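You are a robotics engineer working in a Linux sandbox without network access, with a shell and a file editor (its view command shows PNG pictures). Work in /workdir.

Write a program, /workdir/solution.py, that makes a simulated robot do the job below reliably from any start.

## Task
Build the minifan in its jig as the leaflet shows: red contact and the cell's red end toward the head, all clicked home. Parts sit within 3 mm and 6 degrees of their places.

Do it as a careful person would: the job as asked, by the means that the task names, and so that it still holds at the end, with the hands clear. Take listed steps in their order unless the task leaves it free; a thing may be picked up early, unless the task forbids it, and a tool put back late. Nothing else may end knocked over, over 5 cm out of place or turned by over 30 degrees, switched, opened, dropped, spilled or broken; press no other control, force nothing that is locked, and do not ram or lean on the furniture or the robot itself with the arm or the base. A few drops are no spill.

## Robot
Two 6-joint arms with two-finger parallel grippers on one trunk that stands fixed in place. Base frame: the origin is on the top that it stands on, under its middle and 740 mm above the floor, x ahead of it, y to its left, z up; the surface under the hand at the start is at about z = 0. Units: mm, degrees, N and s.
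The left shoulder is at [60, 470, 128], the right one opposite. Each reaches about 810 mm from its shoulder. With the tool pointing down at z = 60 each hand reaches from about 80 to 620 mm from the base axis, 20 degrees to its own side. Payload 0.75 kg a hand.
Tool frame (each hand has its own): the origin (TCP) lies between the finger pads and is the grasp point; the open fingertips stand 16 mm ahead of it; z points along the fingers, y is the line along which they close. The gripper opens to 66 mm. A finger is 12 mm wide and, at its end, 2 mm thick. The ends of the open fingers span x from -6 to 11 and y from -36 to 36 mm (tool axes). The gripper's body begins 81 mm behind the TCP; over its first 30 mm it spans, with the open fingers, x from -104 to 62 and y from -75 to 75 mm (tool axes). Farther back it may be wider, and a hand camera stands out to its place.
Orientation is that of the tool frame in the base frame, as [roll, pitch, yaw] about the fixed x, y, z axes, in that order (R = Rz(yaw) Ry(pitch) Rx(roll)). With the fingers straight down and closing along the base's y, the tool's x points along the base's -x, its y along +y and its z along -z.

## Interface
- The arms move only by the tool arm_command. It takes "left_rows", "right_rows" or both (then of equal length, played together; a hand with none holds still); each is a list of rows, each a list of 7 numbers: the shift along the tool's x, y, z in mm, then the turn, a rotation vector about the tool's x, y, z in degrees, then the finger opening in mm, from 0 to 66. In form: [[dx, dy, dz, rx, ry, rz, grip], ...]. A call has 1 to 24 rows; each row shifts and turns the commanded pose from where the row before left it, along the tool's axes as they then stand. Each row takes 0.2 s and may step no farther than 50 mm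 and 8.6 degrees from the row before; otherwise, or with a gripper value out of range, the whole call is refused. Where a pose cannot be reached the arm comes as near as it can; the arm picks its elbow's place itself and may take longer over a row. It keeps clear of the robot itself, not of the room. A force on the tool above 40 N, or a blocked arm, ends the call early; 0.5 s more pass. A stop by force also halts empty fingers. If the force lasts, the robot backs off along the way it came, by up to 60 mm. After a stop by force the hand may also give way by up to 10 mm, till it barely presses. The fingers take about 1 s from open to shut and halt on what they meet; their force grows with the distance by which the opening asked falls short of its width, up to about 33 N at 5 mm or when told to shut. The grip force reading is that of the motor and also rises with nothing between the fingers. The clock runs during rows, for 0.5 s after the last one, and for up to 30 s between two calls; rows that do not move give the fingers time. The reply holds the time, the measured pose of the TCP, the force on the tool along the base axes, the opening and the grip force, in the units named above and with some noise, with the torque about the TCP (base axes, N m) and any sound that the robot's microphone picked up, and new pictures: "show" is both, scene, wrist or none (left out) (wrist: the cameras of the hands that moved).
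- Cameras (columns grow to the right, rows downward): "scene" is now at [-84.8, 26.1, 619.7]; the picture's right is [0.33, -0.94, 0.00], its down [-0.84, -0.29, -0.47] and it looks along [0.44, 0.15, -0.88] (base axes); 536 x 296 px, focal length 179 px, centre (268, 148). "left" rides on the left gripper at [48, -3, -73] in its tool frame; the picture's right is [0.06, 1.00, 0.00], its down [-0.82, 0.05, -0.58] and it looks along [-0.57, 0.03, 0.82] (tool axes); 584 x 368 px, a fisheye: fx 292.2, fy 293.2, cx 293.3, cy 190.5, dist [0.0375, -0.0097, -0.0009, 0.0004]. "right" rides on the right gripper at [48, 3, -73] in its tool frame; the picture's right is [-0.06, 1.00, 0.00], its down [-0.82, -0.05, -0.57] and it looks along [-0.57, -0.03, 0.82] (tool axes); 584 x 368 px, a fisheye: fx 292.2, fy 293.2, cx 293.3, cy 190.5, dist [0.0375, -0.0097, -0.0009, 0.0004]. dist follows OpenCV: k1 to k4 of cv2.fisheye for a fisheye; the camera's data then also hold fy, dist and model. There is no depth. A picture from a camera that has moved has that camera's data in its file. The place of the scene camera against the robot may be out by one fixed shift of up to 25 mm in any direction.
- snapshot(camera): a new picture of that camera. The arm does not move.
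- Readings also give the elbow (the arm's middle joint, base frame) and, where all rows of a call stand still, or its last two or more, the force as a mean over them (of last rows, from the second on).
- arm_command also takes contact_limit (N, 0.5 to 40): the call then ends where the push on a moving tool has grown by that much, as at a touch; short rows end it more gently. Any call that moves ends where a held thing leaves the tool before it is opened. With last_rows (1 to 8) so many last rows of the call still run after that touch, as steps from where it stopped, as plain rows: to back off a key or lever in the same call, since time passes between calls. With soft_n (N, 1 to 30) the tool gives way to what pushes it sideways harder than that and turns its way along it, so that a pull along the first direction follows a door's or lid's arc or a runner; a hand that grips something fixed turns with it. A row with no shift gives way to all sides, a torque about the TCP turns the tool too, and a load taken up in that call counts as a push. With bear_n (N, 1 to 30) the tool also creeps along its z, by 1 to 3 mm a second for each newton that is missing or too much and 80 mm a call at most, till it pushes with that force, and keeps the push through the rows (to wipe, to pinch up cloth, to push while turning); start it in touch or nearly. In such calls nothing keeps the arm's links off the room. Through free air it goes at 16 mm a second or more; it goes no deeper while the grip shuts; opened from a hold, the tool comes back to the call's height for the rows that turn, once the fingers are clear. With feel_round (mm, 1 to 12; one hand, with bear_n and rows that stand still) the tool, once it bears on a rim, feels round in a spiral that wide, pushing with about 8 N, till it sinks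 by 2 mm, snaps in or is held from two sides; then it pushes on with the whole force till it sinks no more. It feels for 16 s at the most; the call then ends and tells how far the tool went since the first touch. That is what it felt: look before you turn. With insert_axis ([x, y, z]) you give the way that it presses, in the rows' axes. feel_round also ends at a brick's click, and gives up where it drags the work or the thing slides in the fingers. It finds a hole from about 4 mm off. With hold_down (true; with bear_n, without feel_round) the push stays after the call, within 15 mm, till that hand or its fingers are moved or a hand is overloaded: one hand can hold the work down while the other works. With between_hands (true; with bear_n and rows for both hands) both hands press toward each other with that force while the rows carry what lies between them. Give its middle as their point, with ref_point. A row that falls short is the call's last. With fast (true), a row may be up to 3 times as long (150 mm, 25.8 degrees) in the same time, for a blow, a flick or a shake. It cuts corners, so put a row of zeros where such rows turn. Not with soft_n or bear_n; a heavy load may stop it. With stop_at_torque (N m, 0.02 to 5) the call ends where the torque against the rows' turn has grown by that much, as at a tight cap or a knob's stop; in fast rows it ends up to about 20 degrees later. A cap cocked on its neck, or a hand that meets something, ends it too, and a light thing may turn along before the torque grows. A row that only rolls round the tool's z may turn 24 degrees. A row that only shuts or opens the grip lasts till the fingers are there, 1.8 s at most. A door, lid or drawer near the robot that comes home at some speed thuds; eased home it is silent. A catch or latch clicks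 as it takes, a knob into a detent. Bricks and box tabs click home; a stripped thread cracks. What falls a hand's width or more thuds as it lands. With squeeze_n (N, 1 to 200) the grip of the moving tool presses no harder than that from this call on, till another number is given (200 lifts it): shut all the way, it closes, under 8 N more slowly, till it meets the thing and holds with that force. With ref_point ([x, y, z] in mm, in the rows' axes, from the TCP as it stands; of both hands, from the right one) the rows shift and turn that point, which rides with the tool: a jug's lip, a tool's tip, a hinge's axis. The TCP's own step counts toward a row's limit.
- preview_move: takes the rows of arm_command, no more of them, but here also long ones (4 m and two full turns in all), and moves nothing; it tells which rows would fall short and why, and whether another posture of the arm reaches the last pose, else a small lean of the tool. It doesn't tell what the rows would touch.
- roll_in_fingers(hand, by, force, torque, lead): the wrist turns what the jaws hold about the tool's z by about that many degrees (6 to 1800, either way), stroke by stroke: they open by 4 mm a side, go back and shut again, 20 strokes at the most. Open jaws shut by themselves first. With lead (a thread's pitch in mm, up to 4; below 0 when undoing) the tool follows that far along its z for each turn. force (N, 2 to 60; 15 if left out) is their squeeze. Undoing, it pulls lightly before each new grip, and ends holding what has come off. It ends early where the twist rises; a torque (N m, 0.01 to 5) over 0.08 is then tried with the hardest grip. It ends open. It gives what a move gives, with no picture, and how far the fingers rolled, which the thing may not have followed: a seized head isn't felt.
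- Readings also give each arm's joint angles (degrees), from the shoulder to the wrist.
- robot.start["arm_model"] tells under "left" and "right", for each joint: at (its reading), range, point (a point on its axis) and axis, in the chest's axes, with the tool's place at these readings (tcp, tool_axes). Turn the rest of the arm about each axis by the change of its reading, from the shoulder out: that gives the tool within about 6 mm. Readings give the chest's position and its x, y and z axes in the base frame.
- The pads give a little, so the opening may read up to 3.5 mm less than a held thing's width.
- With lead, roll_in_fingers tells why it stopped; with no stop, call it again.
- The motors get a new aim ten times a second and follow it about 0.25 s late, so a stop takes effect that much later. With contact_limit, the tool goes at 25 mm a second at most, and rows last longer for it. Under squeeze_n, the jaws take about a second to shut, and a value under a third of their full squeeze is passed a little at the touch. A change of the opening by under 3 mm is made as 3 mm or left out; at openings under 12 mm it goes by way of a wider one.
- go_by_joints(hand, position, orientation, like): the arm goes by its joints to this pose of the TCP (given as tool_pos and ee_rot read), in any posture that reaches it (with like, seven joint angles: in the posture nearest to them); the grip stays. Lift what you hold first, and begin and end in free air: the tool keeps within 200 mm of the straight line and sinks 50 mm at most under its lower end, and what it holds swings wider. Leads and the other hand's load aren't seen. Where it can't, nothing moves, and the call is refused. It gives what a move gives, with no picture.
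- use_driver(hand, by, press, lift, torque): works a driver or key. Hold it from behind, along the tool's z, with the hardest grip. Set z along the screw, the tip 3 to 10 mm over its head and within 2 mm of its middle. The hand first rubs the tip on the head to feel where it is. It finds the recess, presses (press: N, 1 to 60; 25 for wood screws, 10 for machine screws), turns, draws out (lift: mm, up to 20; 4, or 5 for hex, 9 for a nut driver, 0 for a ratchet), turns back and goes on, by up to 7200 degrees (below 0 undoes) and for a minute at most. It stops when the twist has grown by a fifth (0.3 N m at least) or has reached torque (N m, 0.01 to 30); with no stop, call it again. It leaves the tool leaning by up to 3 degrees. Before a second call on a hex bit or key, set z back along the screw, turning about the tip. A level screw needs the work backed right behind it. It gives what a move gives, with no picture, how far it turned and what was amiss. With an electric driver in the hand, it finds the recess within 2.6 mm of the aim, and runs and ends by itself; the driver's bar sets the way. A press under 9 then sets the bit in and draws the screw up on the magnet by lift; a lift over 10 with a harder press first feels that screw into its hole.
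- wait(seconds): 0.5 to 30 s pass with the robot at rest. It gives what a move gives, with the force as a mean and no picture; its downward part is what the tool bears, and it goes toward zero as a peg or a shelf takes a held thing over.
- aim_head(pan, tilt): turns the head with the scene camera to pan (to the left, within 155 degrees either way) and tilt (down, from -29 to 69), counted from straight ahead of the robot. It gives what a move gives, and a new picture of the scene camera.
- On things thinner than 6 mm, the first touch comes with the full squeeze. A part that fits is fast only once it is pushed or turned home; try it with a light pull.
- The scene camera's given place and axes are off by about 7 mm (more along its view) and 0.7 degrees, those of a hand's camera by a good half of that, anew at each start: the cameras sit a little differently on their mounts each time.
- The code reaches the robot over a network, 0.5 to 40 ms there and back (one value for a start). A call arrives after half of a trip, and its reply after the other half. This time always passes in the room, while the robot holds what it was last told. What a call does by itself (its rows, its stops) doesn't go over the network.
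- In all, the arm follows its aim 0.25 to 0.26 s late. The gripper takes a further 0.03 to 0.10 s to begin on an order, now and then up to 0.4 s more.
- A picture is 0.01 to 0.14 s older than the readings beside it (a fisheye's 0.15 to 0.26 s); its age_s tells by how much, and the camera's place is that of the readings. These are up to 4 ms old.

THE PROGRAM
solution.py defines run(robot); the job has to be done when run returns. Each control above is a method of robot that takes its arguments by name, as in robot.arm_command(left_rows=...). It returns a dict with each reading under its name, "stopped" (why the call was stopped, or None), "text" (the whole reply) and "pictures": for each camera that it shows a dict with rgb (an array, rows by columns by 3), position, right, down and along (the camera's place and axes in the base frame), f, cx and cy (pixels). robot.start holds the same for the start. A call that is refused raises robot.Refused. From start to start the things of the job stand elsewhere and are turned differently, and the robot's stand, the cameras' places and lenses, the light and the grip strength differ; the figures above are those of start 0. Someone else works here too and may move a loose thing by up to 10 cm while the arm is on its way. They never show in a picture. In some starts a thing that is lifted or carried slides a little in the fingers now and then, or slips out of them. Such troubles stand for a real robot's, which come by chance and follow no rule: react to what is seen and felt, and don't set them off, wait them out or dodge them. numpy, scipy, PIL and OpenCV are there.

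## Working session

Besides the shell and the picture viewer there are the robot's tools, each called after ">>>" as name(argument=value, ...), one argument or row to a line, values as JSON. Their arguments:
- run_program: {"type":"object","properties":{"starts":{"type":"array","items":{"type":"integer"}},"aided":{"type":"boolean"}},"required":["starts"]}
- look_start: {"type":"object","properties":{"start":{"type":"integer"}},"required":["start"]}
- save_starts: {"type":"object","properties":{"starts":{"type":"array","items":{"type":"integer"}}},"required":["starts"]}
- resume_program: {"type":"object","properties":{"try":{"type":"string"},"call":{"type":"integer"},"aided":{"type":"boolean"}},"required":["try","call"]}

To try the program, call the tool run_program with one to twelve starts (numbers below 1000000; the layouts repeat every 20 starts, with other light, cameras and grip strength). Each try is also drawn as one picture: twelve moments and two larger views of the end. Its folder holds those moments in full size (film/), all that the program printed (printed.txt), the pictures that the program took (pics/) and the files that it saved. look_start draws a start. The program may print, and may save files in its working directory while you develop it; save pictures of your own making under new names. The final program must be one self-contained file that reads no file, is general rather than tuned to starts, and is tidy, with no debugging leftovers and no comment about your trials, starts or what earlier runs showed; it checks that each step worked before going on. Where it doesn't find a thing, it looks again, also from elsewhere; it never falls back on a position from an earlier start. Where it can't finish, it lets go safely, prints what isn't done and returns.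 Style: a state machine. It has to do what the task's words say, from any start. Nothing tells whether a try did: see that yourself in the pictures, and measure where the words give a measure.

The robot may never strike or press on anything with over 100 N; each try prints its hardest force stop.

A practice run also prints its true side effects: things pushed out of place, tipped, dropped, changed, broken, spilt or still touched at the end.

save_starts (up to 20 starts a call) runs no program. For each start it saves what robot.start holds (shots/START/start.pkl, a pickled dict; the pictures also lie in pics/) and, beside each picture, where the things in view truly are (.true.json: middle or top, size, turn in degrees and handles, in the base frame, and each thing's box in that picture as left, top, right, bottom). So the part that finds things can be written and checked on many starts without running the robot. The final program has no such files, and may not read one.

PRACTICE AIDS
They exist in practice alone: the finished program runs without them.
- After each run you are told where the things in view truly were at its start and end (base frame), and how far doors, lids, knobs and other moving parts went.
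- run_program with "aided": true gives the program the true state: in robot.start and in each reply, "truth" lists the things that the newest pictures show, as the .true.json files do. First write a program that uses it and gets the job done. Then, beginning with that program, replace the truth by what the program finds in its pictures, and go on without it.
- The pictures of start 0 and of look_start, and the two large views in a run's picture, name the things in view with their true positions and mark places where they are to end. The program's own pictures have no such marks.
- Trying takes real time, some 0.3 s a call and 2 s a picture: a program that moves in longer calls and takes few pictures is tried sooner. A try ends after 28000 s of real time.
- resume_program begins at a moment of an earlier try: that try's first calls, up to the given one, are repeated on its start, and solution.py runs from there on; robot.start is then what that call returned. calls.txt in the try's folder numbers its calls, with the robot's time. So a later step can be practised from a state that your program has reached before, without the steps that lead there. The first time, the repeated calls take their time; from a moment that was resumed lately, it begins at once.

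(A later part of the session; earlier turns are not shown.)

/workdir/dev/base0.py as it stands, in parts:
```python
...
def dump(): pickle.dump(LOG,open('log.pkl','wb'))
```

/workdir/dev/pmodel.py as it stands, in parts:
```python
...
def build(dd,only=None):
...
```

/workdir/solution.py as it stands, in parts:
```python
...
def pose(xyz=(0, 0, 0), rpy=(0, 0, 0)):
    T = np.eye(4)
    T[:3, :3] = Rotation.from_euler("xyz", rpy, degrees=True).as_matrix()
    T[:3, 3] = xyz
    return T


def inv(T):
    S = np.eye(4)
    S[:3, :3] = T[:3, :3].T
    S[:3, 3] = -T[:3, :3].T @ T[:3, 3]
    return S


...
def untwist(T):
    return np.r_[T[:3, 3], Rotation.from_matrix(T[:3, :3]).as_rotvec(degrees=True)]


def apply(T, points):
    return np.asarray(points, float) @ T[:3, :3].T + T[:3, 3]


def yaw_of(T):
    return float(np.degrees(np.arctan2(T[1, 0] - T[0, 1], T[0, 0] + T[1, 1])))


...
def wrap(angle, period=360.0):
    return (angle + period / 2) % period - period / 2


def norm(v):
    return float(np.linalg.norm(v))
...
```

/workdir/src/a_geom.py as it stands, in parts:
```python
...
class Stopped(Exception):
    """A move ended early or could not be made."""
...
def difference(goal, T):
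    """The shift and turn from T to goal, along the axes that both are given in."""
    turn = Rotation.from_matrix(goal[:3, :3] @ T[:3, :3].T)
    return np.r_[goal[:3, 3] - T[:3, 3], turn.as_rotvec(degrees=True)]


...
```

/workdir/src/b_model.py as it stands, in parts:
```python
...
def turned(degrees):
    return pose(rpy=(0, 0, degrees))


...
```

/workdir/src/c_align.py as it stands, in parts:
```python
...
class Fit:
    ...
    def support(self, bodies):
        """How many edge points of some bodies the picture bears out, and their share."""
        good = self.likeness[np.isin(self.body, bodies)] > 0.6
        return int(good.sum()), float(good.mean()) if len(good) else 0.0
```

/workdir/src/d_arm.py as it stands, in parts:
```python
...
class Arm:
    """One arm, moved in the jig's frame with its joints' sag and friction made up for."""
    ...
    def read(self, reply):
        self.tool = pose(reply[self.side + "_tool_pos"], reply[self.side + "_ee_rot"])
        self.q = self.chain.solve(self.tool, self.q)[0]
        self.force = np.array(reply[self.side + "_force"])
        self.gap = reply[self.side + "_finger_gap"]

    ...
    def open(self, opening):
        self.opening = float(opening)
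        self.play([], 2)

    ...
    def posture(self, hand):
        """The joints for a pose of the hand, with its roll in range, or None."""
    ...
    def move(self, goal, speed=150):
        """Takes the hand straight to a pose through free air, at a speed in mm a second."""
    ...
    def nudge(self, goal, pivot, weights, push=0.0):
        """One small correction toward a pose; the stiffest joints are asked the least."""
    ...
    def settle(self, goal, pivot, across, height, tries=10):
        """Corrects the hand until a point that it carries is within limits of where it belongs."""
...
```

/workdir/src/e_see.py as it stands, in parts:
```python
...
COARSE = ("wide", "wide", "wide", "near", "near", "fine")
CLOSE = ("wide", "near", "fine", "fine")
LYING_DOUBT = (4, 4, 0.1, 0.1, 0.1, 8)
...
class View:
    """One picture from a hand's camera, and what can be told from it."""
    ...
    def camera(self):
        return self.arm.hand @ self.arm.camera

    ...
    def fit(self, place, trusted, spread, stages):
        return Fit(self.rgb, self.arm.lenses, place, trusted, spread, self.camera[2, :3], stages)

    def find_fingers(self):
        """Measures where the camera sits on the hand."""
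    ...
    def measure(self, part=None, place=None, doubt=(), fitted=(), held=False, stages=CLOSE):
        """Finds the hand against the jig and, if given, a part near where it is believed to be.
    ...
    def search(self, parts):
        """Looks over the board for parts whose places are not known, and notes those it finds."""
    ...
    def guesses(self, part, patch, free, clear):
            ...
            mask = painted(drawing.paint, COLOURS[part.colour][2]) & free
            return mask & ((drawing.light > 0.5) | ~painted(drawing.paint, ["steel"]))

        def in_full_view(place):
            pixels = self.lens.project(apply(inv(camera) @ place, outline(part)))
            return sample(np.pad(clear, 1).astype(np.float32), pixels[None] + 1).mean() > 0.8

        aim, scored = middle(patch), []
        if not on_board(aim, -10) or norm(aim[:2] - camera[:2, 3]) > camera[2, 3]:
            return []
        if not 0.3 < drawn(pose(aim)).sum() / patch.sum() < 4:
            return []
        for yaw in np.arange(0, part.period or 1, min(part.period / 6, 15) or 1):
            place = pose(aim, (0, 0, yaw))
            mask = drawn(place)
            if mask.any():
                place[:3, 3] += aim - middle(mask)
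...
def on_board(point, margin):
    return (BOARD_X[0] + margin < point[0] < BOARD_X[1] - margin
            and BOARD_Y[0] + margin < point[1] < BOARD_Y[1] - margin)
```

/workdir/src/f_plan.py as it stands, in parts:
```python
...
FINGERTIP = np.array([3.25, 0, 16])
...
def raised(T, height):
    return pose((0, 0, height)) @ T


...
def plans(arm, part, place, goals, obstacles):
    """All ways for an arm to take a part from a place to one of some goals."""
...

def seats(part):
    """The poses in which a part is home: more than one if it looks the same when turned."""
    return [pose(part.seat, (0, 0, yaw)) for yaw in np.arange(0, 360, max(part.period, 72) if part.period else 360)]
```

```bash
cd /workdir && cat > src/g_task.py <<'E'


# ---------------------------------------------------------------- the job

CARRY_HEIGHT = 62           # above the tallest thing on the board
HELD_DOUBT = (1.5, 0.5, 1.5, 0.5, 2, 0.7)
FIRST_LOOKOUTS = [(290, 130), (290, 280), (380, 130), (200, 130), (380, 300), (290, 0)]
LOOKOUTS = [(-160, 200), (-60, 200), (-160, 60), (-60, 320), (-200, 320), (-60, 60)]


class Job:
    """The state machine: each state does one step, checks it, and returns the next state."""

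    def __init__(self, robot):
        self.arms = [Arm(robot, side) for side in ("left", "right")]
        self.todo = list(KIT)
        self.places = {}
        self.arm = self.plan = self.held = None
        self.setbacks = 0

    @property
    def part(self):
        return self.todo[0]

    def run(self):
        state = self.find_jig
        while state:
            try:
                state = state()
            except Stopped as reason:
                state = self.set_back(reason)

    # ---- helpers

    def view(self):
        return View(self.arm, self.places)

    def take_turn(self, arm):
        if self.arm not in (None, arm):
            self.park()
        self.arm = arm

    def park(self):
        self.travel(self.arm.calibration.hand(np.array([25 * self.arm.sign, -25, 105, 0, 100, 25 * self.arm.sign])))

    def travel(self, goal):
        """Takes the hand up, across and down to a pose, clear of all that is on the board."""
        arm = self.arm
        least = CARRY_HEIGHT + (self.part.grip[2] if self.held is not None else 0)

        def above(hand):
            return raised(hand, max(least - apply(hand, FINGERTIP)[2], 0))

        for stop in (above(arm.hand), above(goal), goal):
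            if norm(difference(stop, arm.hand)) > 4:
                arm.move(stop)

    def obstacles(self):
        return [(BOARD[1:], np.eye(4)), (SHELL, np.eye(4))] + [
            (part.solids, place) for part, place in self.places.items() if part is not self.part]

    def fitted(self):
        return [part for part in KIT if part not in self.todo]

    def missing(self):
        return [part for part in self.todo if part not in self.places]

    # ---- states

    def find_jig(self):
        for self.arm in self.arms:
            self.park()
        for arm in self.arms:
            self.take_turn(arm)
            for x, y in FIRST_LOOKOUTS:
                self.travel(inv(arm.calibration.jig) @ pose((x, y * arm.sign, 230), (180, 0, 180)))
                view = self.view()
                if view.find_fingers() and view.find_jig():
                    break
            else:
                return self.give_up
        return self.find_part

    def find_part(self):
        for x, y in LOOKOUTS:
            for arm in sorted(self.arms, key=lambda arm: arm is not self.arm):
                if self.part in self.places:
                    return self.choose_grasp
                hand = pose((x, y * arm.sign, 190), (180, 0, 180))
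                if arm.posture(hand) is not None:
                    self.take_turn(arm)
                    self.travel(hand)
                    view = self.view()
                    view.measure(stages=COARSE)
                    view.search(self.missing())
        return self.choose_grasp if self.part in self.places else self.give_up

    def choose_grasp(self):
        part = self.part
        found = [plan for arm in self.arms
                 for plan in plans(arm, part, self.places[part], seats(part), self.obstacles())]
        if not found:
            return self.give_up
        self.plan = min(found, key=lambda plan: plan.cost)
        self.take_turn(self.plan.arm)
        return self.approach

    def approach(self):
        part, arm = self.part, self.arm
        place = self.places[part]
        arm.opening = 66.0
        self.travel(raised(place @ self.plan.grasp, 70))
        view = self.view()
        view.measure(part, place, LYING_DOUBT, self.fitted(), stages=COARSE)
        del self.places[part]
        view.search([other for other in self.missing() if other.colour == part.colour])
        if part not in self.places:
            raise Stopped(f"the {part.name} is not where it was")
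        self.places[part] = nearest_twin(part, self.places[part], place)
        shift = difference(self.places[part], place)
        return self.pick if norm(shift[:2]) < 15 and abs(shift[5]) < 15 else self.choose_grasp

    def pick(self):
        part, arm, grasp = self.part, self.arm, self.plan.grasp
        arm.opening = min(part.width + 16.0, 66.0)
        for height in (part.top[2] - part.grip[2] + 10, 0):
            goal = raised(self.places[part] @ grasp, height)
            arm.move(goal, 60)
            arm.settle(goal, FINGERTIP, 1.0, 1.0, 4)
            sight = self.view().measure(part, self.places[part], LYING_DOUBT, self.fitted())
            if sight.share < 0.5:
                del self.places[part]
                raise Stopped(f"the {part.name} is not between the fingers")
            self.places[part] = nearest_twin(part, sight.place, self.places[part])
        arm.settle(self.places[part] @ grasp, FINGERTIP, 0.8, 0.8)
        arm.open(0)
        place = self.places.pop(part)
        if abs(arm.gap + 1 - part.width) > 4:
            raise Stopped(f"the fingers missed the {part.name}")
        self.held = inv(arm.hand) @ place
        self.held[1, 3] -= apply(self.held, part.grip)[1]
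        return self.carry

    def carry(self):
        part, arm = self.part, self.arm
        arm.move(raised(arm.hand, 12), 30)
        self.travel(raised(self.plan.goal @ inv(self.held), part.mouth + 14))
        return self.align

    def look_at_held(self, doubt=HELD_DOUBT):
        sight = self.view().measure(self.part, self.held, doubt, self.fitted(), held=True)
        if sight.share < 0.5:
            raise Stopped(f"the {self.part.name} is not in the hand")
        self.held = nearest_twin(self.part, sight.place, self.held)

    def align(self):
        part, arm = self.part, self.arm
        for height, across in ((6, 1.0), (2, 0.5), (2, 0.35)):
            self.look_at_held()
            goal = raised(self.plan.goal @ inv(self.held), part.mouth + height)
            arm.settle(goal, self.held[:3, 3], across, 1.0)
        return self.insert

    def insert(self):
        return self.release

    def release(self):
        part, arm = self.part, self.arm
        arm.open(part.width + 10)
        self.held = None
        arm.move(raised(arm.hand, 35), 60)
        self.places[part] = self.plan.goal
        return self.verify

    def verify(self):
        part = self.part
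        sight = self.view().measure(part, self.plan.goal, (1, 1, 2, 2, 2, 2), self.fitted())
        self.todo.pop(0)
        self.setbacks = 0
        return self.find_part if self.todo else self.finish

    def set_back(self, reason):
        print(f"Setback: {reason}")
        self.setbacks += 1
        return self.give_up

    def give_up(self):
        print("Not fitted: " + ", ".join(part.name for part in self.todo))
        return None

    def finish(self):
        self.park()
        print("The minifan is built.")
        return None


def run(robot):
    Job(robot).run()
E
python3 - <<'E'
import re
s=open('/workdir/src/f_plan.py').read()
s=s[:s.index('def seats(part):')]+'''def seats(part):
    """The poses in which a part is home: more than one if it looks the same when turned."""
    step = part.period if part.period > 60 else 360
    return [pose(part.seat, (0, 0, yaw)) for yaw in np.arange(0, 360, step)]


def nearest_twin(part, place, old):
    """Of the places in which a part looks the same, the one that is turned the least from old."""
    turn = yaw_of(inv(place) @ old)
    return place @ turned(turn - wrap(turn, part.period) if part.period else turn)
'''
open('/workdir/src/f_plan.py','w').write(s)
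s=open('/workdir/src/e_see.py').read()
s=s.replace("on_board(aim, -10)","on_board(aim, 5)")
open('/workdir/src/e_see.py','w').write(s)
E
cat > build.sh <<'E'
#!/bin/bash
# usage: build.sh            -> final solution.py
#        build.sh dev [x.py] -> with logging hook (and an experiment file)
cd /workdir
cat src/[a-z]_*.py > solution.py
if [ "$1" = dev ]; then cat dev/hook.py >> solution.py; shift; for f in "$@"; do cat $f >> solution.py; done; fi
python3 -c "import ast;ast.parse(open('solution.py').read())" && wc -l solution.py
E
chmod +x build.sh
cat > dev/hook.py <<'E'


# ======================= DEV HOOK =======================
import pickle, time, traceback, functools, os
np.set_printoptions(linewidth=220, suppress=True, precision=2)
LOG = []; LINES = []; FITS = []; STATE = {'t': 0, 'call': 0, 'pic': 0, 'job': None, 'truth': None}
def say(*a):
    LINES.append('%6.1f #%d ' % (STATE['t'], STATE['call']) + ' '.join(str(x) for x in a))
def overlay(fit, zoom=2):
    im = cv2.resize(fit.rgb[:, :, ::-1], None, fx=zoom, fy=zoom, interpolation=cv2.INTER_CUBIC)
    if not hasattr(fit, 'debug'): return im
    px, n, res, w, model, seen = fit.debug; k = fit.rgb.shape[1] / model.shape[1]
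    for p, l in zip(px, fit.likeness):
        q = np.rint((p + .5) * k * zoom - .5).astype(int); cv2.circle(im, tuple(map(int, q)), 1, (0, 255, 0) if l > 0.6 else (0, 0, 255), -1)
    return im
class Spy:
    def __init__(s, robot): s.robot = robot; s.start = robot.start
    def __getattr__(s, name):
        f = getattr(s.robot, name)
        if not callable(f) or name == 'Refused': return f
        def g(**k):
            r = f(**k); STATE['t'] = r.get('t', STATE['t']); STATE['call'] += 1
            if r.get('truth'): STATE['truth'] = r['truth']
            LOG.append((name, k, {a: b for a, b in r.items() if a != 'pictures'}))
            STATE['reply'] = r
            extra = {a: b for a, b in r.items() if a not in s.start and b and a != 'truth'}
            if r.get('stopped') or extra: say('   !!', r.get('stopped'), extra)
            return r
        return g
_fi = Fit.__init__
def _init(self, *a, **k): _fi(self, *a, **k); FITS.append(self); del FITS[:-3]
Fit.__init__ = _init
_me = View.measure
VIEWS = []
def _measure(self, part=None, place=None, doubt=(), fitted=(), held=False, stages=CLOSE):
    import copy
    arm = self.arm; h0 = arm.hand
    VIEWS.append(dict(call=STATE['call'], side=arm.side, q=arm.q.copy(), gap=arm.gap, camera=arm.camera.copy(), state=arm.calibration.state.copy(), cover=arm.calibration.cover.copy(), jig=arm.calibration.jig.copy(),
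        places={p.name: T.copy() for p, T in self.places.items()}, part=part and part.name, place=place, doubt=doubt, fitted=[p.name for p in fitted], held=held, stages=stages))
    s = _me(self, part, place, doubt, fitted, held, stages); f = FITS[-1]
    first = part is not None
    t = f'   see jig {s.jig:.2f}/{f.support(range(first, f.trusted))[0]} dhand {difference(arm.hand @ pose(FINGERTIP), h0 @ pose(FINGERTIP))}'
    if part: t += f' {part.name} {s.share:.2f}/{s.points} d {f.x[6:]} at {untwist((arm.hand if held else np.eye(4)) @ s.place)}'
    say(t); cv2.imwrite('v%04d.jpg' % STATE['call'], overlay(f), [cv2.IMWRITE_JPEG_QUALITY, 80])
    return s
View.measure = _measure
_se = View.search
def _search(self, parts):
    _se(self, parts); say('   search', {p.name: (self.places[p][:2, 3].round(1).tolist(), round(yaw_of(self.places[p]))) for p in parts if p in self.places})
View.search = _search
_st = Arm.settle
def _settle(self, goal, pivot, *a, **k):
    c = STATE['call']; m0 = difference(goal @ pose(pivot), self.hand @ pose(pivot)); ok = _st(self, goal, pivot, *a, **k)
    say('   settle', ok, STATE['call'] - c, m0, '->', difference(goal @ pose(pivot), self.hand @ pose(pivot))); return ok
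Arm.settle = _settle
_mv = Arm.move
def _move(self, goal, *a, **k):
    _mv(self, goal, *a, **k); say('   move', self.side, apply(goal, FINGERTIP), 'miss', difference(goal, self.hand), 'q', self.q.round(0))
Arm.move = _move
def _run(self):
    state = self.find_jig; STATE['job'] = self
    while state:
        say(state.__name__, self.todo[0].name if self.todo else '')
        try: state = state()
        except Stopped as reason:
            say('STOPPED', reason); state = self.set_back(reason)
Job.run = _run
def run(robot):
    try: Job(Spy(robot)).run()
    except Exception: say(traceback.format_exc()); print('CRASH')
    finally:
        open('log.txt', 'w').write('\n'.join(LINES) + '\n'); pickle.dump((LOG, VIEWS, {k: v for k, v in robot.start.items() if k != 'pictures'}), open('log.pkl', 'wb'))
E
cat > dev/exp1.py <<'E'
ONLY = ['motor', 'motor clamp', 'rotor']
KIT[:] = [p for p in KIT]
_ji = Job.__init__
def _jinit(self, robot):
    _ji(self, robot)
Job.__init__ = _jinit
_fp = Job.find_part
def find_part(self):
    if self.part.name not in ONLY: return self.finish
    return _fp(self)
Job.find_part = find_part
def insert(self):
    part, arm = self.part, self.arm
    seat = self.plan.goal @ inv(self.held); piv = self.held[:3, 3]
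    def rep(tag):
        say('     ', tag, 'off', difference(arm.hand @ self.held, self.plan.goal), 'F', arm.force, 'gap', arm.gap)
    w = 3 / np.array([.4, .4, 1, 1, 1, 1])
    rep('start')
    for h in (part.mouth, part.mouth - 1.5, part.mouth - 3):
        arm.nudge(raised(seat, h), piv, w); rep('h %.1f' % h)
    self.look_at_held()
    for push in (2, 4, 6, 9, 12, 16, 20, 25, 30):
        h = (arm.hand @ self.held)[2, 3] - part.seat[2]
        arm.nudge(raised(seat, h - 0.5), piv, w, push); rep('push %.1f' % push)
    self.look_at_held()
    arm.nudge(arm.hand, piv, w, 0); rep('relax')
    return self.release
Job.insert = insert
E
./build.sh dev dev/exp1.py
```

```text
1362 solution.py
```

>>> run_program(
  starts=[9],
  aided=true,
)

```text
start 9: the program ran to its end; ended at 178 s after 156 calls; force stops 0; side effects: pfan rotor is still touched; picture: runs/011_start9/film.png
truly, at the start (base frame, mm): small motor middle [360.0, 195.0, 34.0], turned -90.0 degrees; circuit board middle [275.0, 195.0, 29.0], turned -90.0 degrees; red contact plate middle [330.0, -50.0, 30.0], turned -90.0 degrees; black contact plate middle [330.0, -130.0, 30.0], turned -90.0 degrees; battery cell middle [445.0, -230.0, 30.0], turned -90.0 degrees; strap eye middle [310.0, -220.0, 28.0], turned -90.0 degrees; motor clamp middle [350.0, 275.0, 29.0], turned -90.0 degrees; fan rotor middle [463.0, 228.0, 29.0], turned -90.0 degrees; fan grille middle [453.0, 365.0, 40.0], turned -90.0 degrees; grille centre cap middle [335.0, 360.0, 27.0], turned -90.0 degrees; push button middle [270.0, 275.0, 27.0], turned -90.0 degrees; switch cover middle [470.0, -45.0, 31.0], turned -90.0 degrees; battery lid middle [447.0, -137.0, 31.0], turned -90.0 degrees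; minifan shell middle [384.0, 75.0, 29.0], turned -90.0 degrees; minifan jig board middle [375.0, 75.0, 14.0], turned -90.0 degrees; minifan leaflet middle [640.0, 75.0, 133.0], turned -90.0 degrees
truly, at the end (base frame, mm): small motor middle [446.0, 75.0, 36.0], turned -93.0 degrees; circuit board middle [275.0, 195.0, 29.0], turned -90.0 degrees; red contact plate middle [330.0, -50.0, 30.0], turned -90.0 degrees; black contact plate middle [330.0, -130.0, 30.0], turned -90.0 degrees; battery cell middle [445.0, -230.0, 30.0], turned -90.0 degrees; strap eye middle [310.0, -220.0, 28.0], turned -90.0 degrees; motor clamp middle [446.0, 75.0, 31.0], turned -91.0 degrees; fan rotor middle [445.0, 72.0, 89.0], turned -48.0 degrees; fan grille middle [453.0, 365.0, 40.0], turned -90.0 degrees; grille centre cap middle [335.0, 360.0, 27.0], turned -90.0 degrees; push button middle [270.0, 275.0, 27.0], turned -90.0 degrees; switch cover middle [470.0, -45.0, 31.0], turned -90.0 degrees; battery lid middle [447.0, -137.0, 31.0], turned -90.0 degrees; minifan shell middle [383.0, 75.0, 29.0], turned -90.0 degrees; minifan jig board middle [375.0, 75.0, 14.0], turned -90.0 degrees; minifan leaflet middle [640.0, 75.0, 133.0], turned -90.0 degrees
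Setback: out of reach
Not fitted: rotor, grille, centre cap, circuit board, button, switch cover, red contact, black contact, cell, strap eye, battery lid
```

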